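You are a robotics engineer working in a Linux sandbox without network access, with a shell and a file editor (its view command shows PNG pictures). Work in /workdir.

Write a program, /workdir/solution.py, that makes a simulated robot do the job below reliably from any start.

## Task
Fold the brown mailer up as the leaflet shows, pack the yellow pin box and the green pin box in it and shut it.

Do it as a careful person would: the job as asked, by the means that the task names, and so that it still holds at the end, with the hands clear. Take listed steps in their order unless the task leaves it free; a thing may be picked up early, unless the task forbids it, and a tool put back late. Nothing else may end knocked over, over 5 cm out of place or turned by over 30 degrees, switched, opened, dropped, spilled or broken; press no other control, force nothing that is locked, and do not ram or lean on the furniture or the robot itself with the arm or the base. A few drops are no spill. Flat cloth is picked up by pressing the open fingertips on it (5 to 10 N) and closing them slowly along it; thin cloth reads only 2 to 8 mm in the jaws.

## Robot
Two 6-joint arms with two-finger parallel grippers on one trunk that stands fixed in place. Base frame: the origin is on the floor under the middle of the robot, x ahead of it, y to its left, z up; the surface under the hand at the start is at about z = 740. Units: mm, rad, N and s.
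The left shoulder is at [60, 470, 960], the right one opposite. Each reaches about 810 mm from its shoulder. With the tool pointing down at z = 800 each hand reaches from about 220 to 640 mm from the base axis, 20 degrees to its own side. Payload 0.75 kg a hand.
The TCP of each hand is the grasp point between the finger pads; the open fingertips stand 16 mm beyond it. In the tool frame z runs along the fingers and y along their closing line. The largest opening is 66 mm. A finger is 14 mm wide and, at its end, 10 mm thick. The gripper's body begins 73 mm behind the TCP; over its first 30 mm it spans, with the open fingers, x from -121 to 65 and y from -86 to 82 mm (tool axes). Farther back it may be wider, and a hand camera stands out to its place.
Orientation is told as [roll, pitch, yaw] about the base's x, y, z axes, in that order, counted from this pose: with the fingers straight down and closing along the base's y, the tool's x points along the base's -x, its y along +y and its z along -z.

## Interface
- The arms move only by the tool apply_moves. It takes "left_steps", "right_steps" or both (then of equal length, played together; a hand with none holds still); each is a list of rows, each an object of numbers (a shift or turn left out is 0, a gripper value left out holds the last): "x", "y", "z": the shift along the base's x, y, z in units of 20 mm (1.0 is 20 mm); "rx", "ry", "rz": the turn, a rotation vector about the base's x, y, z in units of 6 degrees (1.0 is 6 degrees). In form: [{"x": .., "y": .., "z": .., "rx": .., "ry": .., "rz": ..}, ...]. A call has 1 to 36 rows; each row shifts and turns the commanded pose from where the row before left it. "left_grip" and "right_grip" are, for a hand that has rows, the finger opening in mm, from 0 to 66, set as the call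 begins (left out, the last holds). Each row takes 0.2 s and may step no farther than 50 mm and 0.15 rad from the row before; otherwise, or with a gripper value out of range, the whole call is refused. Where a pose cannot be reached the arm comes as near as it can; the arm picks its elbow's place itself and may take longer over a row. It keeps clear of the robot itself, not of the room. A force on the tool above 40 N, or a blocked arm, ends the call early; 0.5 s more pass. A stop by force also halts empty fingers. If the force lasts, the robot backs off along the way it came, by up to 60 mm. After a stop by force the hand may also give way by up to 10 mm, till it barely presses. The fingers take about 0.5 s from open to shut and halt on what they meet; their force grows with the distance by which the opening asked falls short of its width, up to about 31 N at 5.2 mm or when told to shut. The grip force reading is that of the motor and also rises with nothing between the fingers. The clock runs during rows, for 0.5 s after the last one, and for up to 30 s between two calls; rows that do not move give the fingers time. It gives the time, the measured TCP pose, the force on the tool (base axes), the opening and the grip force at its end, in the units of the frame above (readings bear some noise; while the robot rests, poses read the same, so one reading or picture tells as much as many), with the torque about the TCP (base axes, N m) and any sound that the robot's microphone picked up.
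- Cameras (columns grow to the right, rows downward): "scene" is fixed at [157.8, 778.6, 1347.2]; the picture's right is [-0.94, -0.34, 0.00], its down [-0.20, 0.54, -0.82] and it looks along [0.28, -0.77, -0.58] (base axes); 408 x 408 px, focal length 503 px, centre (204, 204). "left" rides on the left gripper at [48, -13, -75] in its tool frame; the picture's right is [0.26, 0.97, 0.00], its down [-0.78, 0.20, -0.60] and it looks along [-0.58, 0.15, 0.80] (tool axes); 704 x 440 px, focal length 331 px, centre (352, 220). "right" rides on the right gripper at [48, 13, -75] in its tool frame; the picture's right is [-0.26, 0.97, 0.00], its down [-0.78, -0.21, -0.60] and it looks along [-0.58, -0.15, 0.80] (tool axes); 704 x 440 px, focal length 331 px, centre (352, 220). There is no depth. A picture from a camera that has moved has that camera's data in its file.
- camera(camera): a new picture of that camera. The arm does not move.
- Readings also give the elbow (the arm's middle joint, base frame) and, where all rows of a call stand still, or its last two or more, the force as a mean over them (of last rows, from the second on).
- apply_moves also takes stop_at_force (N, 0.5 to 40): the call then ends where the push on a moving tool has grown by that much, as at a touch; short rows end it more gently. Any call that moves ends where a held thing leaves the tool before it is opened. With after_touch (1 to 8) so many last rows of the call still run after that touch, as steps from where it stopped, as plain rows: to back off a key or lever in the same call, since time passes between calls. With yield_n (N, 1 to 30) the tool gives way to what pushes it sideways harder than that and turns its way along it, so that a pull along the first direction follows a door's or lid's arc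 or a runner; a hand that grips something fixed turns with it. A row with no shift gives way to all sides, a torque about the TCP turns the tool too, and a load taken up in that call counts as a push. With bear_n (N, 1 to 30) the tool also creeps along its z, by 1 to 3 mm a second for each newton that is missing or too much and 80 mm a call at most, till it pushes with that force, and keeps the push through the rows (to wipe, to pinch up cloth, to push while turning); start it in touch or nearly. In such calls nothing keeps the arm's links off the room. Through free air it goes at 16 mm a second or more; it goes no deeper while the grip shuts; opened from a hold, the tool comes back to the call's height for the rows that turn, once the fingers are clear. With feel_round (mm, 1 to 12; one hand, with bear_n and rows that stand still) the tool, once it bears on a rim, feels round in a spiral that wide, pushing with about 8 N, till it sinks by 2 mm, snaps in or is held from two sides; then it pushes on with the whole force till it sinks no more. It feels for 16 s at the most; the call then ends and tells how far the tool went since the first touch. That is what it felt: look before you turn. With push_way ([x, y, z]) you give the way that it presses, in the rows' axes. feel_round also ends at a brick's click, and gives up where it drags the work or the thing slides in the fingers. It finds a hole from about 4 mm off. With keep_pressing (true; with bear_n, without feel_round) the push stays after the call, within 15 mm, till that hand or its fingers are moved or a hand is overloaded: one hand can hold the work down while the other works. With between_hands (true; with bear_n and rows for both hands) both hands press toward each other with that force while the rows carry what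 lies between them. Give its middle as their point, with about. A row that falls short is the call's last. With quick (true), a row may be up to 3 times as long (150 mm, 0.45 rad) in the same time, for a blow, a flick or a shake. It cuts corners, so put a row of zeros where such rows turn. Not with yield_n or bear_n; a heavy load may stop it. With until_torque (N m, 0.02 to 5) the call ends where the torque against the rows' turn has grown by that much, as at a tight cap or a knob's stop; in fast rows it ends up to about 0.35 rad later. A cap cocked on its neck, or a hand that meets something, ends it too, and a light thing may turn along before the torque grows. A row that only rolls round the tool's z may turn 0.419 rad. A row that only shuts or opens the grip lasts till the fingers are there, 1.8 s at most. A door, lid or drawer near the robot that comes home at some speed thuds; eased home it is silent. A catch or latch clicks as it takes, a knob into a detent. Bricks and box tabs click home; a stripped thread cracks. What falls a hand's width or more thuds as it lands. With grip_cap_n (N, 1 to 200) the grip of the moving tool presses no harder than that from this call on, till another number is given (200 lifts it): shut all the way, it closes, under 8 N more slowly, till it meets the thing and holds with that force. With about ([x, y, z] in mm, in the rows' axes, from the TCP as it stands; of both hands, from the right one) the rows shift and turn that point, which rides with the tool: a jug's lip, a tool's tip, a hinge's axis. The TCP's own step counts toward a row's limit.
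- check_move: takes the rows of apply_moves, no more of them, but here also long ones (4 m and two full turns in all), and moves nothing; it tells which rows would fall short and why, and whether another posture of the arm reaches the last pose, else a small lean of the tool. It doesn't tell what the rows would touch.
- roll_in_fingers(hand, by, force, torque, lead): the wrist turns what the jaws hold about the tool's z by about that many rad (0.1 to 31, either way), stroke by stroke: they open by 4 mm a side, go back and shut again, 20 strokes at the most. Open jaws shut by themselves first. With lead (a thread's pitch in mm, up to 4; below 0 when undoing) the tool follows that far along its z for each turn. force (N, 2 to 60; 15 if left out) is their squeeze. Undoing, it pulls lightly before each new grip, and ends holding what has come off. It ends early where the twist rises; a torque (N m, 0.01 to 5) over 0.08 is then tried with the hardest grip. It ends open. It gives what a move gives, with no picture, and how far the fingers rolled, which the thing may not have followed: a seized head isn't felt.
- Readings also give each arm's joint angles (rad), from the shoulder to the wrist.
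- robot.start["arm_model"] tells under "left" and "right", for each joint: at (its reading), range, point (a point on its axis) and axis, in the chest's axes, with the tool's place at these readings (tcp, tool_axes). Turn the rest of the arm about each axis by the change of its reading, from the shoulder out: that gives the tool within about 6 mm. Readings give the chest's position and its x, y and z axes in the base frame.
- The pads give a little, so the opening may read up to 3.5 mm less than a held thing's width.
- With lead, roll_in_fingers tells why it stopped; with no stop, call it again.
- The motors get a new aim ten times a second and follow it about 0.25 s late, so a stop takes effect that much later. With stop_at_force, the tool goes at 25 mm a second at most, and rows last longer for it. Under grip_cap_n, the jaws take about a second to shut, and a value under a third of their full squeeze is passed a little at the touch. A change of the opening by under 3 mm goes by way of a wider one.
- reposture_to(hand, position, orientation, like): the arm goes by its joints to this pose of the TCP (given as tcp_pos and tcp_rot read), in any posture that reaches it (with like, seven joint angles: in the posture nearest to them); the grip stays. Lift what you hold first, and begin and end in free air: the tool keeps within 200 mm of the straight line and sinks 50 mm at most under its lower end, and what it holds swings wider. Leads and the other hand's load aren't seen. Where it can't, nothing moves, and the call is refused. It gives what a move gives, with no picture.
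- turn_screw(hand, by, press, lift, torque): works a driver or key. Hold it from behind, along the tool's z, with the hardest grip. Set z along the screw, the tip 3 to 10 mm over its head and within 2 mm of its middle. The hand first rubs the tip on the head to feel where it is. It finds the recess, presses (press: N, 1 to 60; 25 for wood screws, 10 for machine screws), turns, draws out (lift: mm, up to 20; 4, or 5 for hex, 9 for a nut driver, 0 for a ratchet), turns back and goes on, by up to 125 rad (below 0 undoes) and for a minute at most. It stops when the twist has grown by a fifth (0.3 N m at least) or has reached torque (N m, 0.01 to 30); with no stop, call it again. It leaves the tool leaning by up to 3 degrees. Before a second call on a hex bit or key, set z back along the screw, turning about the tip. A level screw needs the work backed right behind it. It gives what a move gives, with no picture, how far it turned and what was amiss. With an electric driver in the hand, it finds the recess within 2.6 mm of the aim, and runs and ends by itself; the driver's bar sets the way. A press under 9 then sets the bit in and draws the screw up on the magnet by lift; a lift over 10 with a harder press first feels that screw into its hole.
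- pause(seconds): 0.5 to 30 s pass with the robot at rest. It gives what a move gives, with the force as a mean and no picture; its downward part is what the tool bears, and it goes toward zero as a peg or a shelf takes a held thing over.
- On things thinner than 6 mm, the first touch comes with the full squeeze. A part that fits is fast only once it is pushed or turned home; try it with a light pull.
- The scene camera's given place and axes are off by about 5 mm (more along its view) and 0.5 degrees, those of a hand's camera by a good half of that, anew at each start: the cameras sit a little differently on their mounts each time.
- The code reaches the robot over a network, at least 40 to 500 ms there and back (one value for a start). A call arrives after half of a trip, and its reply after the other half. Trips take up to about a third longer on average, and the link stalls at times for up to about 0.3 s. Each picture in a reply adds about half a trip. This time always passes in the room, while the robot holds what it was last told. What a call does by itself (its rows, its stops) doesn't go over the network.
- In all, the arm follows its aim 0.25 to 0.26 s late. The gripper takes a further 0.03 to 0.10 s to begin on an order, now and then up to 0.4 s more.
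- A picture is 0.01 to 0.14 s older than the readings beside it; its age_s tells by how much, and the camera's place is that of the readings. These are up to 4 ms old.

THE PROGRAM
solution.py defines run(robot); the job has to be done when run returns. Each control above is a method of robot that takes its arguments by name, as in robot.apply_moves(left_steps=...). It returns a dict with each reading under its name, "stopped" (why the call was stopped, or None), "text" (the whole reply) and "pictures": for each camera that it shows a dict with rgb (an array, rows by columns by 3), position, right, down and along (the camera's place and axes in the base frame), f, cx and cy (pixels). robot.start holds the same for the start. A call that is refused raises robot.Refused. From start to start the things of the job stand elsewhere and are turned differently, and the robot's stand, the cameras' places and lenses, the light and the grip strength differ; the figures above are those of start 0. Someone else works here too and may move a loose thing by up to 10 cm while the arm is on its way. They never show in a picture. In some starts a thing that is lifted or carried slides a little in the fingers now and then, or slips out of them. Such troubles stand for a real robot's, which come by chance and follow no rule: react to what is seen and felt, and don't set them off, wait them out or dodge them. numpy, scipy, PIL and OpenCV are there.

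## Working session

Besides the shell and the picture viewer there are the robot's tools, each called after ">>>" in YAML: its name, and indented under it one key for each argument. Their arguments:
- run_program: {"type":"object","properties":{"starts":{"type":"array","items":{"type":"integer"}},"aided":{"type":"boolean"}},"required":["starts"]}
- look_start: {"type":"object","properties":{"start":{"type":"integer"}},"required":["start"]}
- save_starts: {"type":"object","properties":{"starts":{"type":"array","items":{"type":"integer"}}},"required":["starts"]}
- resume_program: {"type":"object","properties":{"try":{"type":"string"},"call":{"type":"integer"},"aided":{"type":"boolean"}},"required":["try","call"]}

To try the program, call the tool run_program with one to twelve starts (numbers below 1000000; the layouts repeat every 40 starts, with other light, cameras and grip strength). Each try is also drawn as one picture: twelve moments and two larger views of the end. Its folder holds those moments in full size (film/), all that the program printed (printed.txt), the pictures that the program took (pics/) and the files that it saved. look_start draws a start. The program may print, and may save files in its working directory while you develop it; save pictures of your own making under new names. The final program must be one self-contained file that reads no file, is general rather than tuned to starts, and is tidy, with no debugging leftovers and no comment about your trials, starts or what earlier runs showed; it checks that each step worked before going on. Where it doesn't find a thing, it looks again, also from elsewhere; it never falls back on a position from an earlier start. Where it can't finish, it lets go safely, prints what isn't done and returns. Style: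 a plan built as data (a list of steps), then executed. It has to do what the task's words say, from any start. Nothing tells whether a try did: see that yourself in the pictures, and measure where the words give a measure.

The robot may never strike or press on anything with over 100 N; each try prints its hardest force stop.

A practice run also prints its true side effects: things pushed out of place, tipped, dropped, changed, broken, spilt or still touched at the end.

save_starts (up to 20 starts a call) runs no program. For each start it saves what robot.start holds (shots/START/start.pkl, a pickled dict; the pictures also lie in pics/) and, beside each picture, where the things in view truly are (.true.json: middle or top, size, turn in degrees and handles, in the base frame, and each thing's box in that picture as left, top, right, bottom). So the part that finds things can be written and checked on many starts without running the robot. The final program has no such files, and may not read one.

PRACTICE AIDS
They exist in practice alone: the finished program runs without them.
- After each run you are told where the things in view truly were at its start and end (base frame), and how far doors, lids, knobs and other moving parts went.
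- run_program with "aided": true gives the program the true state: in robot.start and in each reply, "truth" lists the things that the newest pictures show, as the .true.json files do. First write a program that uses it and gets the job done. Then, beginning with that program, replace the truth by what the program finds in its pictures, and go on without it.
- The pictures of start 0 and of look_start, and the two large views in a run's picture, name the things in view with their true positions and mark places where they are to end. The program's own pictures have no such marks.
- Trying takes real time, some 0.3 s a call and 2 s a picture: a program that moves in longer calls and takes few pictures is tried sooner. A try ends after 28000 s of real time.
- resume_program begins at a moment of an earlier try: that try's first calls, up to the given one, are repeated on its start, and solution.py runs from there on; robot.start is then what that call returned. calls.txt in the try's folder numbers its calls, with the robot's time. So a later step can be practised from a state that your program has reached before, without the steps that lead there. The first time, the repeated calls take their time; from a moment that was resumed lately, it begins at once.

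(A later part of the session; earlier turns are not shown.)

```bash
cd /workdir && cat src/i_plan.py && cat src/h_pins.py
```

```text
# ------------------------------------------------------------------ finding things, and getting clear

SURVEY = (((60, 60), 150, 0, 10, 0), ((40, 60), 130, -60, 0, -25), ((60, 40), 140, -85, 15, -5),
          ((30, 60), 110, -25, -15, -10))     # spot aimed at, height, and the tool's yaw, pitch and roll


def survey_pose(job, hand, spot, height, yaw, pitch, roll):
    """A hand that cannot go as far as it should turns its camera toward the spot instead."""
    side = SIDE[hand]
    rot = rot_x(roll * side) @ rot_z(yaw * side) @ rot_y(pitch) @ DOWN
    ray = rot @ vec(-0.3, 0, 0.95)
    sight = ray * height / -ray[2]
    wanted = apply(job.box, (spot[0], side * spot[1], 0)) - sight
    wanted[:2] = max(wanted[0], 290), side * max(side * wanted[1], side * job.box[1, 3] + 175)
    pos = vec(wanted[0], side * max(side * wanted[1], 20), wanted[2])
    reach = (pos - job.arms[hand].points[0]) * vec(1, 1, 0)
    pos -= unit(reach) * max(0, 0.65 * (np.linalg.norm(reach) - 500))
    return frame(turn(0.8 * np.cross(unit(sight), unit(wanted + sight - pos))) @ rot, pos)


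def survey(job):
    """Look at the flat blank from several sides, and from that measure the arms' errors and the blank's pose."""
    views = []
    for stop in SURVEY:
        job.hands.move({hand: survey_pose(job, hand, *stop) for hand in HANDS}, step=45,
                       grips=dict.fromkeys(HANDS, 66))
        views += [job.hands.look(hand) for hand in HANDS]
    own = {hand: [view for view in views if view.name == hand] for hand in HANDS}
    fingers = {hand: (own[hand][0], *fit_fingers(own[hand])) for hand in HANDS}
    before = {arm: (arm.offset, arm.mount) for arm in job.arms.values()}
    box = job.box
    for reaches in ((40, 30, 20, 12, 8, 5, 4, 4), (20, 12, 8, 5, 4, 4)):
        fits = [(view, *fit_blank(view, inverse(box) @ view.pose, reaches)) for view in views]
        sightings = [(view, camera, info) for view, camera, info, agreeing, seen in fits
                     if agreeing > max(60, 0.6 * seen)]
        box = calibrate(job.arms, box, sightings, fingers)
    good = [view.name for view, camera, _ in sightings
            if np.linalg.norm((view.pose @ inverse(camera) - box)[:3, 3]) < 0.03 * np.linalg.norm(camera[:3, 3])]
    if min(map(good.count, HANDS)) < 2 or len(good) < 6:
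        for arm, (offset, mount) in before.items():
            arm.offset, arm.mount = offset, mount
        raise Trouble("the blank is not where it was seen")
    job.box = box
    learn_casts(views, box)
    return views


def find_things(job):
    """Find the blank, survey it, and find the pin boxes."""
    at_hand = [job.hands.first_views] if job.box is None else []
    for views in chain(at_hand, job.look_around()):
        box = spot_blank(views)
        if box is not None:
            break
    else:
        raise Trouble("the mailer is nowhere to be seen")
    job.box = box
    learn_casts(views, box)
    views = views + survey(job)
    job.edge = spot_edge(views, job.box)
    if job.edge is not None and heading(job.edge) > 0:      # the hand leads on whose side the table comes nearer
        job.lead, job.aid = HANDS
    job.lost = set(PIN_COLOURS)
    find_pins(job, views)


def get_clear(job):
    """Let go, and take both hands back along their fingers and out to their sides."""
    for hand, arm in job.arms.items():
        if job.lost and 40 < arm.opening < 52:      # a pin box is set down, not dropped
            down = shifted(arm.pose, z=job.box[2, 3] + 6 - arm.pose[2, 3])
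            with suppress(Trouble):
                job.hands.move({hand: down}, step=4, stop_at_force=15)
    job.hands.grip({hand: min(66, arm.opening + 24) for hand, arm in job.arms.items()}, grip_cap_n=200)
    for hand in HANDS if job.box is not None else ():
        now = job.where(hand)
        if now[2, 3] > 110 and SIDE[hand] * now[1, 3] > 170:
            continue
        back = now @ frame(pos=(0, 0, -55))
        aside = shifted(back, y=SIDE[hand] * max(0, 190 - SIDE[hand] * back[1, 3]), z=max(0, 120 - back[2, 3]))
        for pose in (back, aside):
            with suppress(Trouble):
                job.move({hand: pose}, step=15)


# ------------------------------------------------------------------ the plan

Step = namedtuple("Step", "title spot action arguments done")


def folded(name, least):
    return lambda job, *_: job.angles[name] >= least


def side_locked(job, hand):
    return has_clicked(job, hand) and job.angles[hand + " outer wall"] > 80


PLAN = [
    Step("find the mailer and the pin boxes", None, find_things, (), None),
    *[Step("move the %s pin box aside" % name, None, park, (name,), out_of_the_way) for name in PIN_COLOURS],
    Step("lay the blank straight", NEAR, survey, (), None),
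    Step("fold the back wall up", NEAR, fold_back_wall, (), folded("back wall", 76)),
    Step("fold the front wall up", FAR, fold_front_wall, (), folded("front wall", 76)),
    *[Step("fold the %s %s ear in" % (hand, end), FAR, fold_ear, (hand, end), folded("%s %s ear" % (hand, end), 80))
      for end in ("back", "front") for hand in HANDS],
    *[Step("roll the %s side wall in" % hand, FAR, fold_side_wall, (hand,), side_locked) for hand in HANDS[::-1]],
    *[Step("pack the %s pin box" % name, MIDDLE, pack, (name,), is_packed) for name in PIN_COLOURS],
    Step("bend the tuck flap", MIDDLE, bend_tuck, (), folded("tuck flap", 48)),
    *[Step("bend the %s wing" % hand, MIDDLE, bend_wing, (hand,), folded(hand + " lid wing", 87)) for hand in HANDS],
    Step("set the front wall upright", MIDDLE, square_front, (), folded("front wall", 86)),
    Step("tuck the lid in", MIDDLE, tuck_lid_in, (), folded("lid", 72)),
    Step("press the lid home", MIDDLE, press_lid_home, (), None),
]
ATTEMPTS = 6


def carry_out(job, step):
    """Work at a step until it is seen to be done."""
    reason = "it does not hold"
    for attempt in range(ATTEMPTS):
        if step.done and step.done(job, *step.arguments):
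            return
        try:
            if step.spot:
                bring(job, step.spot, closely=attempt > 0)
            step.action(job, *step.arguments)
            if step.spot:
                job.observe()
            if not step.done:
                return
        except Trouble as trouble:
            reason = str(trouble)
            get_clear(job)
            if step.spot:
                job.observe()
            find_pins(job)
    if not (step.done and step.done(job, *step.arguments)):
        raise Trouble(reason)


def run(robot):
    job = Job(robot)
    for k, step in enumerate(PLAN):
        try:
            carry_out(job, step)
        except (Trouble, robot.Refused) as trouble:
            with suppress(Trouble, robot.Refused):
                get_clear(job)
            print("Stopped: %s. Not done: %s." % (trouble, "; ".join(rest.title for rest in PLAN[k:])))
            return
    print("The mailer is folded, packed and shut.")


# ------------------------------------------------------------------ the pin boxes

def work_area(job):
    """Corners of the convex patches of table over which the blank slides or the hands come low."""
    near, far = work_spot(job, NEAR), work_spot(job, FAR)
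    places = [moved(start, gap(start, end) * share) for start, end in ((job.box, near), (near, shifted(far, x=15)))
              for share in np.linspace(0, 1, 12)]
    patches = [apply(place, np.c_[corners, np.zeros(len(corners))])[:, :2]
               for place in places for corners in PANELS.values()]
    return patches + [far[:2, 3] + [(-36, -280), (117, -280), (117, 280), (-36, 280)]]


def clearance(patches, pin):
    """How far a pin box with this pose keeps from the patches."""
    rim = apply(pin, [(x, y, 0) for x in np.linspace(-37.5, 37.5, 5) for y in (-24, 0, 24)])[:, :2]
    return min(-cv2.pointPolygonTest(patch.astype(np.float32), tuple(map(float, point)), True)
               for patch in patches for point in rim)


def grasp(pin, spin, lean, roll, above):
    """Fingers across a pin box, turned to the heading spin and leaning along it."""
    return frame(rot_z(spin) @ rot_x(roll), pin[:3, 3] + above * UP) @ tool((0, 0, 0), lean, 180)


def choose_grasp(job, hand, pin, leans, spare=0.1):
    """The spin, lean and roll with which this hand reaches the pin box, or None."""
    side = SIDE[hand]
    spins = [-side * ((-side * heading(pin) - 10) % 180 + 10 + extra) for extra in (0, -180, 180)]
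    for lean, roll in leans:
        for spin in spins:
            way = approach(job, hand, pin, spin, lean, roll) + [grasp(pin, spin, lean, roll, 5)]
            if -100 < -side * spin < 215 and job.hands.reaches(hand, way, spare):
                return spin, lean, roll
    return None


def approach(job, hand, pin, spin, lean, roll):
    """The way from where the hand is to above a pin box, with its turn taken in two halves."""
    over = grasp(pin, spin, lean, roll, 75)
    now = job.arms[hand].pose
    middle = (now[:3, 3] + over[:3, 3]) / 2 * vec(1, 1, 0) + max(now[2, 3], over[2, 3] + 50) * UP
    spun = (SIDE[hand] * heading(now @ frame(DOWN)) + 240) % 360 - 240
    return [tool(middle, 0, 0, (spin + SIDE[hand] * spun) / 2), over]


def pick(job, name, hand, leans):
    """Take a pin box up. Returns how it is held."""
    for _ in range(4):
        pin = job.pins[name]
        held = choose_grasp(job, hand, pin, leans) or choose_grasp(job, hand, pin, leans, 0)
        if held is None:
            raise Trouble("the %s pin box is out of reach" % name)
        job.hands.move({hand: approach(job, hand, pin, *held)}, step=40, grips={hand: 66})
        see_pin(job, name, hand)
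        off = gap(pin, job.pins[name])
        if np.linalg.norm(off[:2]) < 30 and abs(off[5]) < 0.3:
            break
    pin, held = job.pins[name], (held[0] + np.degrees(off[5]), *held[1:])
    job.hands.move({hand: grasp(pin, *held, 26)}, step=15, settle=1.5)
    job.hands.move({hand: grasp(pin, *held, 5)}, step=8)
    job.hands.ease(hand)
    job.lost.add(name)
    job.pinch(hand, 43, 50, name + " pin box")
    return held


def carry(job, name, hand, way, **options):
    job.hands.move({hand: way}, **options)
    if job.arms[hand].opening < 40:
        raise Trouble("the %s pin box has slipped out" % name)


PACKING = [(16, 0)]     # the fingers' lean along a pin box and their roll across it
ANY_LEAN = [*PACKING, (0, 0), (-16, 0), (30, 0), (-30, 0), *product((0, 25, -25), (12, -12))]


def hand_for(job, name):
    return "left" if job.pins[name][1, 3] > work_spot(job, MIDDLE)[1, 3] else "right"


def out_of_the_way(job, name):
    pin = job.pins[name]
    return clearance(work_area(job), pin) > 10 and choose_grasp(job, hand_for(job, name), pin, PACKING) is not None


def park(job, name):
    """Set a pin box down beside the work area, where it is easy to take up again."""
    hand = hand_for(job, name)
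    side = SIDE[hand]
    taken = work_area(job) + [apply(pin, PIN_CORNERS[:4])[:, :2] for other, pin in job.pins.items() if other != name]
    spots = [frame(pos=(x, side * y, job.box[2, 3])) for x in (312, 590) for y in range(120, 540, 10)]
    spot = next((spot for spot in spots if job.on_table(spot[:3, 3], 55) and clearance(taken, spot) > 20), None)
    if spot is None:
        raise Trouble("there is no room for the %s pin box" % name)
    spin, lean, roll = pick(job, name, hand, ANY_LEAN)
    pin = job.pins[name]
    middle = frame(pos=(pin[:3, 3] + spot[:3, 3]) / 2)
    carry(job, name, hand, [grasp(pin, spin, lean, roll, 28), grasp(middle, spin / 2, lean, roll, 28),
                            grasp(spot, 0, lean, roll, 28)], step=20)
    carry(job, name, hand, grasp(spot, 0, lean, roll, 6), step=6)
    job.hands.ease(hand)
    job.hands.grip({hand: 66})
    job.pins[name] = spot
    job.hands.move({hand: grasp(spot, 0, lean, roll, 75)}, step=25)
    see_pin(job, name, hand)


def is_packed(job, name):
    x, y, _ = (inverse(job.box) @ job.pins[name])[:3, 3]
    return abs(x) < 35 and abs(y) < 70


def pack(job, name):
    """Lay a pin box in its half of the mailer."""
    hand = hand_for(job, name)
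    side = SIDE[hand]
    spin, lean, roll = pick(job, name, hand, PACKING)
    pin, final = job.pins[name], heading(job.box) - 180 * side
    inside = [(inverse(job.box) @ job.pins[other])[1, 3] for other in job.pins if is_packed(job, other)]
    half = -32 * np.sign(side * inside[0]) if inside else 32
    floor = 16 if inside and abs(inside[0]) < 17 else 0      # on top of the other, if that lies in the middle

    def pose(x, y, z, turned=final):
        return grasp(job.box @ frame(pos=(x, side * y, 0)), turned, lean, roll, z)

    x, y, _ = (inverse(job.box) @ pin)[:3, 3]
    x, y = min(x, 60), max(side * y, 290 + 0.5 * np.clip(x + 40, 0, 100))      # where it can turn clear of the lid
    carry(job, name, hand, [grasp(pin, spin, lean, roll, 48), pose(x, y, 48, spin),
                            pose(x, y, 48, (spin + final) / 2), pose(-20, 260, 48), pose(-25, 160, 48)], step=30)
    carry(job, name, hand, [pose(-20, 145, 78), pose(-8, half, 78)], step=25)
    carry(job, name, hand, pose(4, half, floor + 28), step=12, settle=1.5)
    job.hands.move({hand: pose(4, half, floor + 8.5)}, step=5)
    job.hands.ease(hand)
    job.hands.grip({hand: 56})
    job.pins[name] = frame(rot_z(final), pose(4, half, floor + CARD)[:3, 3])
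    job.hands.move({hand: pose(-6, half, 88)}, step=15)
    see_pin(job, name, hand)
    job.move({hand: from_side(hand, -30, 150, 130, 15, -135)}, step=35)


def see_pin(job, name, hand):
    """Measure a pin box with the hand that stands over it."""
    job.lost.add(name)
    pin = spot_pin([job.hands.look(hand)], name, job.pins[name][2, 3])
    if pin is None:
        raise Trouble("the %s pin box is not where it should be" % name)
    job.lost.remove(name)
    job.pins[name] = slid(pin, 0, 0, 180 * round((heading(job.pins[name]) - heading(pin)) / 180))


def find_pins(job, *pictures):
    """Look for the lost pin boxes, in the pictures at hand and then from other places."""
    rounds = chain(pictures, job.look_around())
    while job.lost:
        views = next(rounds, None)
        if views is None:
            raise Trouble("the %s pin box is nowhere to be seen" % min(job.lost))
        for name in sorted(job.lost):
            job.pins[name] = spot_pin(views, name, job.box[2, 3])
        job.lost = {name for name in job.lost if job.pins[name] is None}
```

```bash
cd /workdir && cat src/g_job.py | sed -n 1,340p
```

```text
# ------------------------------------------------------------------ poses of the fingertips

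PAD = np.array([[x, y, 0] for x in (-7, 7) for y in (-9.5, 9.5)])      # corners of the shut fingers' end


def tool(pos, lean=0, toward=0, spin=0):
    """Fingers spun about the vertical and then leant over, so that they point down and to the heading toward."""
    return frame(turn(np.radians(lean) * vec(sind(toward), -cosd(toward), 0)) @ rot_z(spin) @ DOWN, pos)


def mirrored(pose):
    flip = np.diag([1.0, -1.0, 1.0, 1.0])
    return flip @ pose @ flip


def from_side(hand, x, y, z, lean, spin=-90, toward=-90):
    """A pose that points inward, given for the left hand and mirrored for the right."""
    pose = tool((x, y, z), lean, toward, spin)
    return pose if hand == "left" else mirrored(pose)


def against(name, angles, spot, like, off=0):
    """Shut fingers, turned as in the pose like, whose foremost corner touches a spot on a panel's outside."""
    panel = panel_pose(name, angles)
    corners = PAD @ like[:3, :3].T
    return frame(like[:3, :3], apply(panel, (*spot, -off)) - corners[(corners @ panel[:3, 2]).argmax()])


def shifted(pose, x=0, y=0, z=0):
    return frame(pos=(x, y, z)) @ pose


# ------------------------------------------------------------------ the state of the job

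class Job:
    """What is known of the mailer and the pin boxes, and moves given in the mailer's frame."""

    def __init__(self, robot):
        self.hands = Hands(robot)
        self.arms = self.hands.arms
        self.box = None                                 # the mailer's frame
        self.angles = dict.fromkeys(CREASES, 0.0)       # degrees by which each crease is folded
        self.unsure = {}                                # creases to be measured anew, with their possible range
        self.clicks_before = {}                         # clicks heard before each side wall was begun
        self.pins = {}                                  # poses of the pin boxes
        self.lost = set()                               # pin boxes whose places are not known
        self.edge = None                                # the table's edge, if it runs askew through the work area
        self.lead, self.aid = "right", "left"           # the hand that works, and the one that holds meanwhile

    def sided(self, pose):
        """Poses for the leading hand and its aid are given as if the right hand led."""
        return pose if self.lead == "right" else mirrored(pose)

    def on_table(self, point, margin):
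        return self.edge is None or apply(inverse(self.edge), point)[0] > margin

    def where(self, hand):
        return inverse(self.box) @ self.arms[hand].pose

    def move(self, ways, push=None, **options):
        ways = {hand: [self.box @ pose for pose in (way if isinstance(way, list) else [way])]
                for hand, way in ways.items()}
        push = {hand: self.box[:3, :3] @ force for hand, force in (push or {}).items()}
        self.hands.move(ways, push=push, **options)

    def pinch(self, hand, least, most, what):
        """Shut the fingers and check by their opening that they hold what they should."""
        self.hands.grip({hand: 0})
        if not least <= self.arms[hand].opening <= most:
            raise Trouble("the %s hand has missed the %s" % (hand, what))

    def expect(self, name, likely, least, most):
        self.angles[name] = likely
        self.unsure[name] = (least, most)

    def lookout(self, hand):
        """From where this hand sees the mailer, in the base frame."""
        middle = np.clip(self.box[:3, 3], (310, -80, 0), (420, 80, 1000))
        return shifted(from_side(hand, 70 if self.angles["back wall"] < 30 else -20, 215, 140, 38), *middle)

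    def observe(self, hands=HANDS):
        """Look at the mailer from the side with these hands, and update its pose and its creases."""
        away = [hand for hand in hands if self.arms[hand].opening < 60
                or np.linalg.norm(gap(self.arms[hand].pose, self.lookout(hand))[:3]) > 15]
        if away:
            self.hands.move({hand: self.lookout(hand) for hand in away}, step=45, grips=dict.fromkeys(away, 66))
        if self.measure([self.hands.look(hand) for hand in hands]):
            return
        if len(hands) == 1 or not any(self.measure(views) for views in self.look_around()):
            raise Trouble("the mailer is not to be seen")

    def measure(self, views):
        """Fit the model to these pictures, if need be with more creases in doubt. Returns whether it fits."""
        fit = fit_mailer(views, self.box, self.angles, self.unsure)
        if fit.agreement < 0.8:
            fit = max([fit] + [fit_mailer(views, self.box, self.angles, {name: (-10, 110), **self.unsure})
                               for name in ("back wall", "lid", "tuck flap", "front wall")],
                      key=lambda other: other.agreement + 0.05 * (other is fit))
        if fit.agreement > 0.55:
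            self.box, self.angles, self.unsure = fit.box, fit.angles, {}
        return fit.agreement > 0.55

    def look_around(self):
        """Pictures of all cameras, with the hands at one high place after another."""
        for x, y, lean in ((380, 230, 12), (370, 420, 15), (340, 130, 18), (470, 330, 0)):
            with suppress(Trouble):
                self.hands.move({hand: tool((x, SIDE[hand] * y, TABLE + 260), lean, 180) for hand in HANDS}, step=45,
                                grips=dict.fromkeys(HANDS, 66))
            yield [self.hands.look(name) for name in CAMERAS]

    def check_hold(self, holder):
        """Measure the mailer with the free hand, and make sure that the holder has it where it should."""
        before = self.box
        self.observe([OTHER[holder]])
        if np.linalg.norm(gap(before, self.box)[:2]) > 12:
            raise Trouble("the mailer has moved")


# ------------------------------------------------------------------ moving and holding the mailer

# Where the mailer lies within both hands' reach (x, y and heading), on a table that stands square or askew.
Spot = namedtuple("Spot", "square askew")
NEAR = Spot((332, -20, 0), (350, -105, 6.5))    # for the back wall
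FAR = Spot((408, -20, 0), (412, -52, 0))        # for the other walls
MIDDLE = Spot((357, -20, 0), (378, -72, 7))     # for packing and for the lid


def work_spot(job, spot):
    x, y, angle = spot.square if job.edge is None else spot.askew
    return job.sided(frame(rot_z(angle), (x, y, job.box[2, 3])))


def slide_spots(job):
    """Where a hand may press to slide the mailer, best first: x, y, z and the fingers' lean and spin."""
    spots = [(-15, 145), (-15, 185), (35, 185)]
    if job.angles["back wall"] < 10:
        spots += [(35, 145), (78, 112), (-78, 112), (165, 100)]
    return [(*spot, CARD, 36, -90) for spot in spots] + [(10, 190, CARD, 4, -175)]


def slide_track(job, hand, way):
    """This hand's poses for a slide: over its spot, just over it, and on it all along. None if it has no spot."""
    for x, y, z, lean, spin in slide_spots(job):
        on = [shifted(from_side(hand, 0, -7 * cosd(lean), 7 * sind(lean), lean, spin),
                      *apply(moved(job.box, way * share), (x, SIDE[hand] * y, z)))
              for share in np.linspace(0, 1, int(abs(way[5]) / 0.15) + 2)]
        track = [shifted(on[0], z=60), shifted(on[0], z=8), *on]
        if all(job.on_table(pose[:3, 3], 25) for pose in on) and job.hands.reaches(hand, track, 0.04):
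            return track
    return None


def slide(job, target):
    """Press on both sides of the mailer and slide it as far toward the target as the hands can follow, if at all."""
    for share in (1, 0.6, 0.3):
        way = gap(job.box, target) * share
        tracks = {hand: slide_track(job, hand, way) for hand in HANDS}
        if all(tracks.values()):
            break
    else:
        return False
    job.hands.move({hand: poses[:2] for hand, poses in tracks.items()}, step=35, grips=dict.fromkeys(HANDS, 0))
    job.hands.move({hand: poses[2] for hand, poses in tracks.items()}, step=3, push=dict.fromkeys(HANDS, -12 * UP))
    push = {hand: 6 * unit((poses[-1] - poses[2])[:3, 3] + 1e-3) - 12 * UP for hand, poses in tracks.items()}
    job.hands.move({hand: poses[3:] for hand, poses in tracks.items()}, step=12, push=push)
    job.box = moved(job.box, way)
    job.hands.move({hand: [shifted(poses[-1], z=z) for z in (15, 50)] for hand, poses in tracks.items()}, step=20)
    return True


def drag(job, target):
    """Take the mailer by a wall that stands and move it to the target."""
    hand, by_front = "left" if job.box[1, 3] > -30 else "right", job.angles["front wall"] > 70
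    if by_front:
        hold_front(job, hand, 0)
    elif job.angles["back wall"] > 70:
        hold_back(job, hand, 0)
    else:
        raise Trouble("the mailer lies out of reach")
    held = inverse(job.box) @ job.arms[hand].goal_pose
    job.hands.move({hand: target @ held}, step=10, touching=[hand])
    job.box = job.arms[hand].pose @ inverse(held)
    job.box = frame(rot_z(heading(job.box)), (*job.box[:2, 3], target[2, 3]))
    (let_front_go if by_front else let_back_go)(job, hand)


def bring(job, spot, closely):
    """See to it that the mailer lies squarely at this work spot."""
    for k in range(6):
        target = work_spot(job, spot)
        slack = vec(11, 14, np.radians(4.5)) * (0.5 if closely and k == 0 else 1)
        if (abs(gap(job.box, target)[[0, 1, 5]]) < slack).all() or job.angles["lid"] > 25:     # that leaves no hold
            return
        flat = all(job.angles[hand + " outer wall"] < 10 for hand in HANDS)
        if not (flat and slide(job, target)):
            drag(job, target)
        job.observe()
    raise Trouble("the mailer does not slide into place")


def press_down(job, hand, x, y, opening, lean, force):
    """Hold the flat card down with the fingertips."""
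    def pose(out, above):
        return from_side(hand, x, y + out, CARD + 7 * sind(lean) + above, lean)

    job.move({hand: [pose(70, 40), pose(0, 7)]}, step=35, grips={hand: opening})
    job.move({hand: pose(0, 0)}, step=3)
    job.hands.bear(hand, -force * UP)
    job.check_hold(hand)


def lift_off(job, hand):
    """Take a hand that presses on the card up and away to its side."""
    now = job.where(hand)
    job.move({hand: [shifted(now, z=8), shifted(now, y=SIDE[hand] * 175 - now[1, 3], z=55)]}, step=20)


def wall_offset(angle, height):
    """How far a wall that is folded by this angle stands outside its crease at a height."""
    return height * cosd(angle) / sind(angle)


def hold_front(job, hand, force):
    """Pinch the front wall from above, set it upright and press the mailer on the table with it."""
    def pose(x, z):
        return from_side(hand, x, 48 + 0.4 * (z - 38), z, 35)

    x = -51.5 - wall_offset(job.angles["front wall"], 50)
    job.move({hand: [from_side(hand, x, 130, 115, 35), pose(x, 85), pose(x, 62)]}, step=30, grips={hand: 34})
    job.move({hand: pose(-51.5, 38)}, step=8, settle=1.5)
    job.pinch(hand, 1, 6, "front wall")
    if force:
        job.hands.bear(hand, -force * UP)
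    job.angles["front wall"] = 90
    job.check_hold(hand)


def let_front_go(job, hand):
    if job.arms[hand].push.any():
        job.hands.bear(hand, 0 * UP)
    job.hands.grip({hand: 24})
    job.move({hand: [from_side(hand, -51.5, 70, 90, 35), from_side(hand, -45, 140, 120, 35)]})


def square_front(job):
    hold_front(job, job.lead, 0)
    job.expect("front wall", 90, 75, 95)
    let_front_go(job, job.lead)


def hold_back(job, hand, force):
    """Pinch the foot of the lid from the side, and with it set the back wall upright."""
    def pose(x, y):
        return from_side(hand, 52 + x, y, 70 + 0.3 * (y - 72), 64)

    x = wall_offset(job.angles["back wall"], 95)
    job.move({hand: [pose(x - 30, 190), pose(x, 165)]}, step=35, grips={hand: 48})
    job.move({hand: [pose(x, 125), pose(0.8 * x, 95), pose(0, 72)]}, step=12, settle=1.5)
    job.pinch(hand, 1, 6, "lid")
    if force:
        job.hands.bear(hand, -force * UP)
    job.angles["back wall"] = 90
    job.check_hold(hand)


def let_back_go(job, hand):
    job.hands.grip({hand: 40})
    job.move({hand: from_side(hand, 52, 175, 105, 64)}, step=20)


# ------------------------------------------------------------------ the front and the back wall

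def pry(job, edge, inward, length, spin, force, top):
    """Lift the edge of a flat panel by pushing against it with the side of the shut fingers while they rise."""
    hand, edge, inward = job.lead, vec(*edge, 0), vec(*inward, 0)
    push = force * inward * vec(1, -SIDE[hand], 1)
    toward = np.degrees(np.arctan2(-inward[1], -inward[0]))

    def pose(depth, z):
        return job.sided(tool(edge + inward * (depth - 9.5) + z * UP, 2, toward, spin))

    def reached():
        point = job.sided(job.where(hand))[:3, 3]
        return (point - edge) @ inward + 9.5, point[2]

    job.move({hand: pose(-9, 40)}, step=35, grips={hand: 0})
    job.move({hand: pose(-7, 4)}, step=12)
    job.move({hand: pose(-6, -1.5)}, step=2, push={hand: -3 * UP})
    job.move({hand: pose(1, reached()[1] - 0.5)}, step=2, push={hand: 0.8 * push - 4 * UP})
    depth, floor = reached()
    arc = [pose(depth + length * (1 - cosd(a)) + min(a, 6) / 6, floor + length * sind(a))
           for a in (2, 4, 7, 11, 16, *np.linspace(22, top, 5))]
    job.move({hand: arc[:5]}, step=6, push={hand: push})
    job.move({hand: arc[5:]}, step=6, push={hand: push}, touching=[hand])
    depth, z = reached()
    job.move({hand: [pose(depth - 14, z), pose(depth - 16, z + 25)]}, step=10)


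def insist(job, hand, pose, push, most, rounds):
    """Push harder toward a pose until the hand gets there or the force is used up."""
    arm = job.arms[hand]
    for _ in range(rounds):
        error = (job.box @ pose - arm.pose)[:3, 3]
        spare = 35 - np.linalg.norm(job.hands.reply[hand + "_force"])      # the robot gives up at a reading of 40 N
        if np.linalg.norm(error) < 2.5 or spare < 1:
            break
        jac = arm.forward(arm.q)[1][:3]
        more = 0.8 * np.linalg.solve(jac @ (jac / arm.STIFFNESS).T, error) @ job.box[:3, :3]
        push = push + more * min(1, spare / np.linalg.norm(more))
        push *= min(1, most / np.linalg.norm(push))
        job.move({hand: pose}, step=3, push={hand: push})


def crease_force(angle, inward):
    """The force that a wall's crease takes at this angle; inward is the way that the wall folds along x."""
    return 0.058 * angle * vec(inward * sind(angle), 0, cosd(angle))


def lift_wing(job):
    """Bend a wing of the lid up, to have something to take the lid by."""
    wing = job.lead + " lid wing"
    press_down(job, job.aid, 156, 58, 40, 42, 15)
    for k in range(4):
        job.expect(wing, 22, -2, 50)
        pry(job, (166, -128), (0, 1), 46, 0, 11 + k, 48)
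        job.observe([job.lead])
        if job.angles[wing] > 14:
            break
    lift_off(job, job.aid)
    job.observe()
    if job.angles[wing] < 12:
        raise Trouble("the lid's wing does not come up")


def raise_lid(job):
    """Take the lid by its wing and swing it up about the back wall's crease."""
    def low(y, z, lean=40):
        return job.sided(tool((168, y, z), lean, 90) @ frame(pos=(0, 22, 0)))
```

```bash
cd /workdir && cat src/g_job.py | sed -n 340,670p
```

```text
        return job.sided(tool((168, y, z), lean, 90) @ frame(pos=(0, 22, 0)))

    def wing(wall, bend, out=30):
        """The wrist stops turning a little before the wing does."""
        at, turned = (panel_pose("right lid wing", {"back wall": angle, "right lid wing": bend})
                      @ tool((168, -82 - out, 1.5), 90, 90) for angle in (wall, min(wall, 96)))
        return job.sided(frame(turned[:3, :3], at[:3, 3]))

    job.move({job.lead: [low(-165, 70), low(-150, 35), low(-140, 10)]}, step=30, grips={job.lead: 44})
    job.move({job.lead: low(-138, 5)}, step=3, push={job.lead: -2 * UP})
    job.expect(job.lead + " lid wing", 0, -30, 50)
    job.move({job.lead: [low(-124, 5.5), low(-118, 15, 44), low(-104, 20, 46)]}, step=4, touching=HANDS)
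    job.move({job.lead: wing(0, 44, 28)}, step=8, grips={job.lead: 0}, touching=HANDS)
    job.pinch(job.lead, 1, 6, "lid's wing")
    job.expect("back wall", 60, 0, 85)
    swing = ((10, 40), (25, 32), (45, 20), (70, 0), (90, -15), (106, -25), (124, -30))
    job.move({job.lead: [wing(*at) for at in swing]}, step=10, touching=HANDS)
    job.hands.wait(6)
    job.move({job.lead: [wing(106, -25), wing(90, -15), wing(72, -5)]}, step=12, touching=HANDS)
    job.hands.grip({job.lead: 36})
    job.move({job.lead: wing(70, -5, 85)})


def crease_back(job):
    """Push the back wall over as far as it goes, so that it springs back no farther than upright."""
    def behind(angle, off=0, y=-76):
        lean, toward = np.interp(angle, (64, 110, 155), (61, 58, 50)), np.interp(angle, (110, 155), (121, 112))
        spot = (51.5 + np.interp(angle, (50, 110, 168), (50, 48, 52)), y)
        return job.sided(against("back wall", {"back wall": angle}, spot, tool((0, 0, 0), lean, toward, toward), off))

    start = job.angles["back wall"]
    job.move({job.lead: [shifted(behind(start, 14, -185), z=25), behind(start, 14, -160)]}, step=35,
             grips={job.lead: 0})
    job.move({job.lead: behind(start, 8)}, step=12)
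    job.expect("back wall", 88, 40, 110)
    for ear in ("left back ear", "right back ear"):
        job.expect(ear, -12, -45, 5)
    for part in ((start, 90), (105, 120), (132, 144), (156, 168)):
        push = crease_force(part[-1], -1) + 0.03 * part[-1] * vec(-cosd(part[-1]), 0, -sind(part[-1]))
        job.move({job.lead: [behind(a) for a in part]}, step=6, push={job.lead: push})
    for force in (16, 22):
        job.move({job.lead: behind(168)}, step=3, push={job.lead: force * vec(-0.25, 0, -0.97)})
    job.hands.wait(20)
    job.move({job.lead: [behind(130), behind(110), behind(96), behind(84, 10), behind(84, 22, -165)]}, step=10,
             touching=HANDS)
    lift_off(job, job.aid)


def fold_back_wall(job):
    if job.angles["back wall"] < 35 and job.angles[job.lead + " lid wing"] < 14:
        lift_wing(job)
    press_down(job, job.aid, -40, 84, 50, 52, 19)
    if job.angles["back wall"] < 35:
        raise_lid(job)
        job.observe([job.lead])
        if job.angles["back wall"] < 35:
            raise Trouble("the lid has slipped away")
    crease_back(job)


def front_way(job):
    """The leading hand passes here on its way round the front wall."""
    return job.sided(tool((-105, -150, 100), 0, 0, -10))


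def crease_front(job):
    """Push the lifted front wall over as far as it goes, with the side of the shut fingers."""
    def before(angle, off=0):
        lean = np.interp(angle, (25, 70, 145), (4, 14, 26))
        along, normal = vec(-cosd(angle), 0, sind(angle)), vec(sind(angle), 0, cosd(angle))
        edge = vec(-51.5, 24, 1.5) + 54.8 * along - 1.5 * normal
        corner = edge + 11 * (vec(sind(lean), 0, -cosd(lean)) if angle + lean < 90 else -along)
        spin = np.interp(angle, (60, 130), (-88, -66))
        return job.sided(tool(corner - (9.5 + off) * vec(cosd(lean), 0, sind(lean)), lean, 0, spin))

    def force(angle):
        return crease_force(angle, 1) + 3.5 * vec(cosd(angle), 0, -sind(angle))

    start = job.angles["front wall"]
    job.move({job.lead: [front_way(job), shifted(before(start, 10), z=35)]}, step=35, grips={job.lead: 0})
    job.move({job.lead: before(start, 7)}, step=10)
    job.expect("front wall", 90, 0, 110)
    for ear in ("left front ear", "right front ear"):
        job.expect(ear, -22, -50, 5)
    job.move({job.lead: before(start)}, step=6, push={job.lead: force(start)})
    for part in ((30, 50, 65), (80, 95), (110, 124), (135, 148)):
        angles = [a for a in part if a > start + 5]
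        if angles:
            job.move({job.lead: [before(a) for a in angles]}, step=6, push={job.lead: force(part[-1])})
    insist(job, job.lead, before(152), force(148), 24, 3)
    job.hands.wait(25)
    job.move({job.lead: [before(130), before(110), before(90), before(80, 6), shifted(before(80, 6), z=35)]}, step=10,
             touching=HANDS)
    job.move({job.lead: front_way(job)}, step=35)


def fold_front_wall(job):
    press_down(job, job.aid, 17, 86, 4, 52, 19)
    for k in range(5):
        if job.angles["front wall"] > 9:
            break
        job.expect("front wall", 15, -2, 40)
        job.move({job.lead: front_way(job)}, step=45, grips={job.lead: 0})
        pry(job, (-106.3, 52), (1, 0), 54.8, -90, 9 + k, 46)
        job.move({job.lead: front_way(job)}, step=45)
        job.observe([job.lead])
    if job.angles["front wall"] <= 9:
        raise Trouble("the front wall does not come up")
    crease_front(job)
    lift_off(job, job.aid)


# ------------------------------------------------------------------ the ears and the side walls

def fold_ear(job, hand, end):
    """Sweep an ear inward with one finger and pinch it flat on its wall, from where it springs back square."""
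    name, holder, out = "%s %s ear" % (hand, end), OTHER[hand], 1 if end == "back" else -1
    lean, height = (64, 30) if end == "back" else (30, 28)

    def pose(x, y, above=0):
        """The inner finger's face is at x outside the wall."""
        return from_side(hand, out * (52.5 + x + 22), y, height + above, lean)

    if end == "back":
        hold_back(job, holder, 4)
    else:
        hold_front(job, holder, 6)
    job.move({hand: [pose(0, 200, 60), pose(58, 170, 25)]}, step=35, grips={hand: 44})
    job.move({hand: pose(58, 110)}, step=15)
    job.expect(name, 30, -45, 75)
    job.move({hand: [pose(28, 110), pose(0, 116), pose(-18, 108), pose(-25, 92), pose(-22, 73)]}, step=8)
    job.pinch(hand, 3.3, 9, name)
    job.hands.grip({hand: 44})
    job.move({hand: [pose(-22, 100, 5), pose(-22, 175, 40)]}, step=18)
    job.expect(name, 89, 88, 90)
    (let_back_go if end == "back" else let_front_go)(job, holder)


def nudge_back_wall(job, hand):
    """Push the lid a little forward, so that the back wall stands upright."""
    def pose(x, y):
        return from_side(hand, x, y, 113, 55)

    farthest = 62 if job.angles[OTHER[hand] + " outer wall"] > 80 else 50     # a side wall keeps it from springing back
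    job.move({hand: [pose(40, 190), pose(105, 160), pose(100, 108)]}, step=35, grips={hand: 0})
    job.move({hand: [pose(70, 108), pose(farthest, 106)]}, step=10)
    job.move({hand: [pose(farthest + 12, 108), pose(75, 112)]}, step=4)
    job.move({hand: [pose(78, 165), pose(20, 195)]}, step=35)
    job.angles["back wall"] = 88


def astride(hand, y, z, lean, spin=-180, toward=-90):
    """A pose with the fingers closing across a side wall."""
    return from_side(hand, -22, y, z, lean, spin, toward)


def scoop_flap(job, hand):
    """Tip the mailer to get under a side flap, raise it and bend its upper part over the ears."""
    holder, side, pose = OTHER[hand], SIDE[hand], partial(astride, hand)
    held = inverse(job.box) @ job.arms[holder].goal_pose
    tilted = frame(pos=(0, -side * 93, 0)) @ frame(rot_x(side * 7)) @ frame(pos=(0, side * 93, 2)) @ held
    job.move({hand: pose(240, 50, 45, -90)}, step=35, grips={hand: 0})
    job.move({holder: tilted, hand: pose(230, 12, 45, -90)}, step=8)
    job.move({hand: [pose(200, 13, 45, -90), pose(198, 26, 45, -90), pose(183, 46, 45, -90)]}, step=8)
    job.move({holder: held}, step=4)
    job.move({hand: [pose(155, 70, 25, -125), pose(122, 85, 12, -170)]}, step=10)
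    job.move({hand: [pose(122, 85, 12), pose(100, 78, 12)]}, step=8, grips={hand: 56})
    job.move({hand: [pose(91, 58, 12), pose(88, 42, 5)]}, step=6)


def catch_flap(job, hand):
    """Push a side flap that has sprung open back up with the outer finger, and bend it down with the inner one."""
    pose = partial(astride, hand, lean=26, spin=-146, toward=-55)
    job.move({hand: [pose(188, 100), pose(188, 48)]}, step=30, grips={hand: 50})
    job.move({hand: [pose(120, 48), pose(78, 52)]}, step=10)
    job.move({hand: astride(hand, 80, 42, 5)}, step=5, grips={hand: 40})


def has_clicked(job, hand):
    return job.hands.clicks > job.clicks_before.get(hand, job.hands.clicks)


def press_side_home(job, hand):
    """Squeeze the doubled wall, and press it down until its tab clicks."""
    pose = partial(astride, hand)
    job.move({hand: [pose(83, 28, 0), pose(82, 14, -6)]}, step=5, grips={hand: 36})
    job.move({hand: pose(88, 16, -3)}, grips={hand: 0}, touching=[hand])
    job.pinch(hand, 5, 16, "side wall")
    job.move({hand: pose(89.7, 16, 0)}, step=3, touching=[hand])
    job.hands.grip({hand: 0}, grip_cap_n=5)
    height = job.where(hand)[2, 3]
    for k in range(6):
        if not has_clicked(job, hand):
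            job.move({hand: pose(89.7, height - 1.5 * k, 0)}, step=1, push={hand: -(8 + 2 * k) * UP})
    job.hands.grip({hand: 26}, grip_cap_n=200)
    if not has_clicked(job, hand):    # the wall has slid through the fingers: press on its top instead
        job.move({hand: pose(89.7, 72, 0)}, step=20)
        job.move({hand: pose(89.7, 62, 0)}, step=2, grips={hand: 0}, settle=1.5)
    for force in (10, 16, 22):
        if not has_clicked(job, hand):
            job.move({hand: pose(89.7, 56, 0)}, step=2, push={hand: -force * UP})
    job.move({hand: [pose(88, 72, 0), pose(150, 110, 15, -140)]}, step=20)


def fold_side_wall(job, hand):
    creases = [hand + " " + part for part in ("outer wall", "wall top", "inner wall")]
    job.clicks_before.setdefault(hand, job.hands.clicks)
    hold_front(job, OTHER[hand], 0)
    if job.angles["back wall"] < 87:
        nudge_back_wall(job, hand)
    raise_flap = catch_flap if sum(job.angles[crease] for crease in creases) > 85 else scoop_flap
    for crease in creases:
        job.expect(crease, 45, 0, 105)
    raise_flap(job, hand)
    press_side_home(job, hand)
    if has_clicked(job, hand):
        for crease, angle in zip(creases, (90, 80, 99)):
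            job.expect(crease, angle, angle - 1, angle + 1)
    let_front_go(job, OTHER[hand])


# ------------------------------------------------------------------ the lid

def bend_tuck(job):
    """Take the tuck flap from the side and roll it well forward."""
    def pose(angle, y=58, out=28):
        bent = panel_pose("tuck flap", {"back wall": job.angles["back wall"], "tuck flap": angle})
        upright = panel_pose("tuck flap", {"back wall": 90})
        return bent @ inverse(upright) @ from_side(job.lead, 51.5, y, 156.1 + out, 86, 90)

    hold_front(job, job.aid, 10)
    start = job.angles["tuck flap"]
    way = [from_side(job.lead, 10, 210, 170, 40, 0), pose(start, 150)]
    job.move({job.lead: way}, step=35, grips={job.lead: 40})
    job.move({job.lead: pose(start)}, step=15, settle=1.5)
    job.pinch(job.lead, 1, 6, "tuck flap")
    job.expect("tuck flap", 60, 0, 90)
    roll = [pose(a) for a in (*np.linspace(start, 122, 7)[1:], 105, 85, 65)]
    job.move({job.lead: roll}, step=10, touching=HANDS)
    job.hands.grip({job.lead: 30})
    job.move({job.lead: [pose(65, 150), *way[:1]]}, step=25)
    let_front_go(job, job.aid)


def bend_wing(job, hand):
    """Sweep a wing inward with one finger and pinch it on the lid."""
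    name = hand + " lid wing"

    def pose(x, y, above=0):
        """The inner finger's face is at x behind the lid."""
        return from_side(hand, 53 + x + 22, y, 96 + above, 55)

    hold_front(job, OTHER[hand], 10)
    job.move({hand: [pose(-22, 180, 40), pose(25, 160, 15)]}, step=35, grips={hand: 44})
    job.move({hand: pose(25, 110)}, step=15)
    job.expect(name, 30, -30, 80)
    job.move({hand: [pose(-3, 108), pose(-20, 100), pose(-27, 85, 6), pose(-22, 62, 12)]}, step=8)
    job.pinch(hand, 3.3, 9, name)
    job.hands.wait(3)
    job.hands.grip({hand: 44})
    job.move({hand: [pose(-22, 95, 25), pose(-22, 175, 50)]}, step=18)
    job.expect(name, 102, 100, 104)
    let_front_go(job, OTHER[hand])


def tuck_lid_in(job):
    """Straddle the lid's edge and draw it down. The nearer finger guides the tuck flap in behind the front wall."""
    def finger_on(name, angles, x, lean, finger, off=0):
        """The nearer (-1) or the farther (1) fingertip touches a panel's outside."""
        spot = apply(panel_pose(name, {"back wall": 90, **angles}), (x, 4, -off))
        tilt = rot_x(np.interp(angles["lid"], (10, 50), (18, 0)))
        return job.sided(frame(tilt, spot) @ tool((0, 0, 0), lean, 0, 90) @ frame(pos=(0, 20 * finger, 0)))

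    def on_tuck(lid, tuck, off=0, wall=90):
        x, lean = np.interp(lid, (5, 25), (228, 235)), np.interp(lid, (10, 65), (-4, 17))
        return finger_on("tuck flap", {"back wall": wall, "lid": lid, "tuck flap": tuck}, x, lean, -1, off)

    def on_lid(lid, off=0):
        return finger_on("lid", {"lid": lid}, 170, np.interp(lid, (70, 86), (15, -2)), 1, off)

    def backstop(off, y=15):
        return job.sided(against("back wall", {"back wall": 90}, (95.5, y), tool((0, 0, 0), 60, -108, -108), off))

    def follow_backstop():
        job.box = job.box @ frame(pos=((job.where(job.aid) - backstop(0))[0, 3], 0, 0))

    wall, lid, tuck = (job.angles[name] for name in ("back wall", "lid", "tuck flap"))
    over = on_tuck(lid, tuck, 15, wall)
    job.move({job.lead: [job.sided(tool((-20, -150, 200), 15, 45, 90)), shifted(over, z=15), over]}, step=35,
             grips={job.lead: 40}, settle=2)
    job.expect("lid", 86, -10, 95)
    job.expect("tuck flap", 92, 30, 110)
    way = [on_tuck(lid, tuck, 0, wall), on_tuck(lid + 2, 100, 0, wall + 1)]
    job.move({job.lead: way + [on_tuck(angle, 102) for angle in (15, 27, 38) if angle > lid + 5]}, step=7)
    if np.linalg.norm(gap(job.arms[job.lead].pose, job.arms[job.lead].goal_pose)[:3]) > 12:
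        raise Trouble("the lid does not follow the fingers")
    job.move({job.aid: [shifted(backstop(20, 170), z=30), backstop(12)]}, step=30, grips={job.aid: 0})
    job.move({job.aid: backstop(-3)}, step=3)
    follow_backstop()
    for lid, tuck in ((45, 118), (52, 118), (60, 118), (69, 114))[int(lid > 50) + int(lid > 60):]:
        push = vec(-cosd(lid + tuck), 0, -sind(lid + tuck)) * 4.5
        job.move({job.lead: on_tuck(lid, tuck), job.aid: backstop(0)}, step=3,
                 push={job.lead: push, job.aid: vec(-push[0], 0, 0)})
        follow_backstop()
    job.move({job.lead: [on_lid(angle) for angle in (72, 79, 87)]}, step=3, push={job.lead: -9 * UP})
    insist(job, job.lead, on_lid(87), -9 * UP, 18, 2)
    job.move({job.lead: on_lid(86, 50), job.aid: [backstop(8), backstop(25, 170)]}, step=12)


def press_lid_home(job):
    """Press on the lid's front edge until the fingertips rest on the front wall as well."""
    def pose(z):
        return job.sided(tool((-45, -4, z), 0, 0, 90))

    top = 68 + 100 * cosd(job.angles["lid"])
    job.move({job.lead: [job.sided(tool((-30, -130, 135), 15, 45, 90)), pose(top + 18), pose(top)]}, step=30,
             grips={job.lead: 0}, settle=2)
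    job.expect("lid", 90, 50, 95)
    job.move({job.lead: pose(55)}, step=3, push={job.lead: -7 * UP})
    job.hands.wait(3)
    job.move({job.lead: pose(105)}, step=12)
    job.observe()
    if job.angles["back wall"] + job.angles["lid"] < 177:
        raise Trouble("the lid stands open")
```

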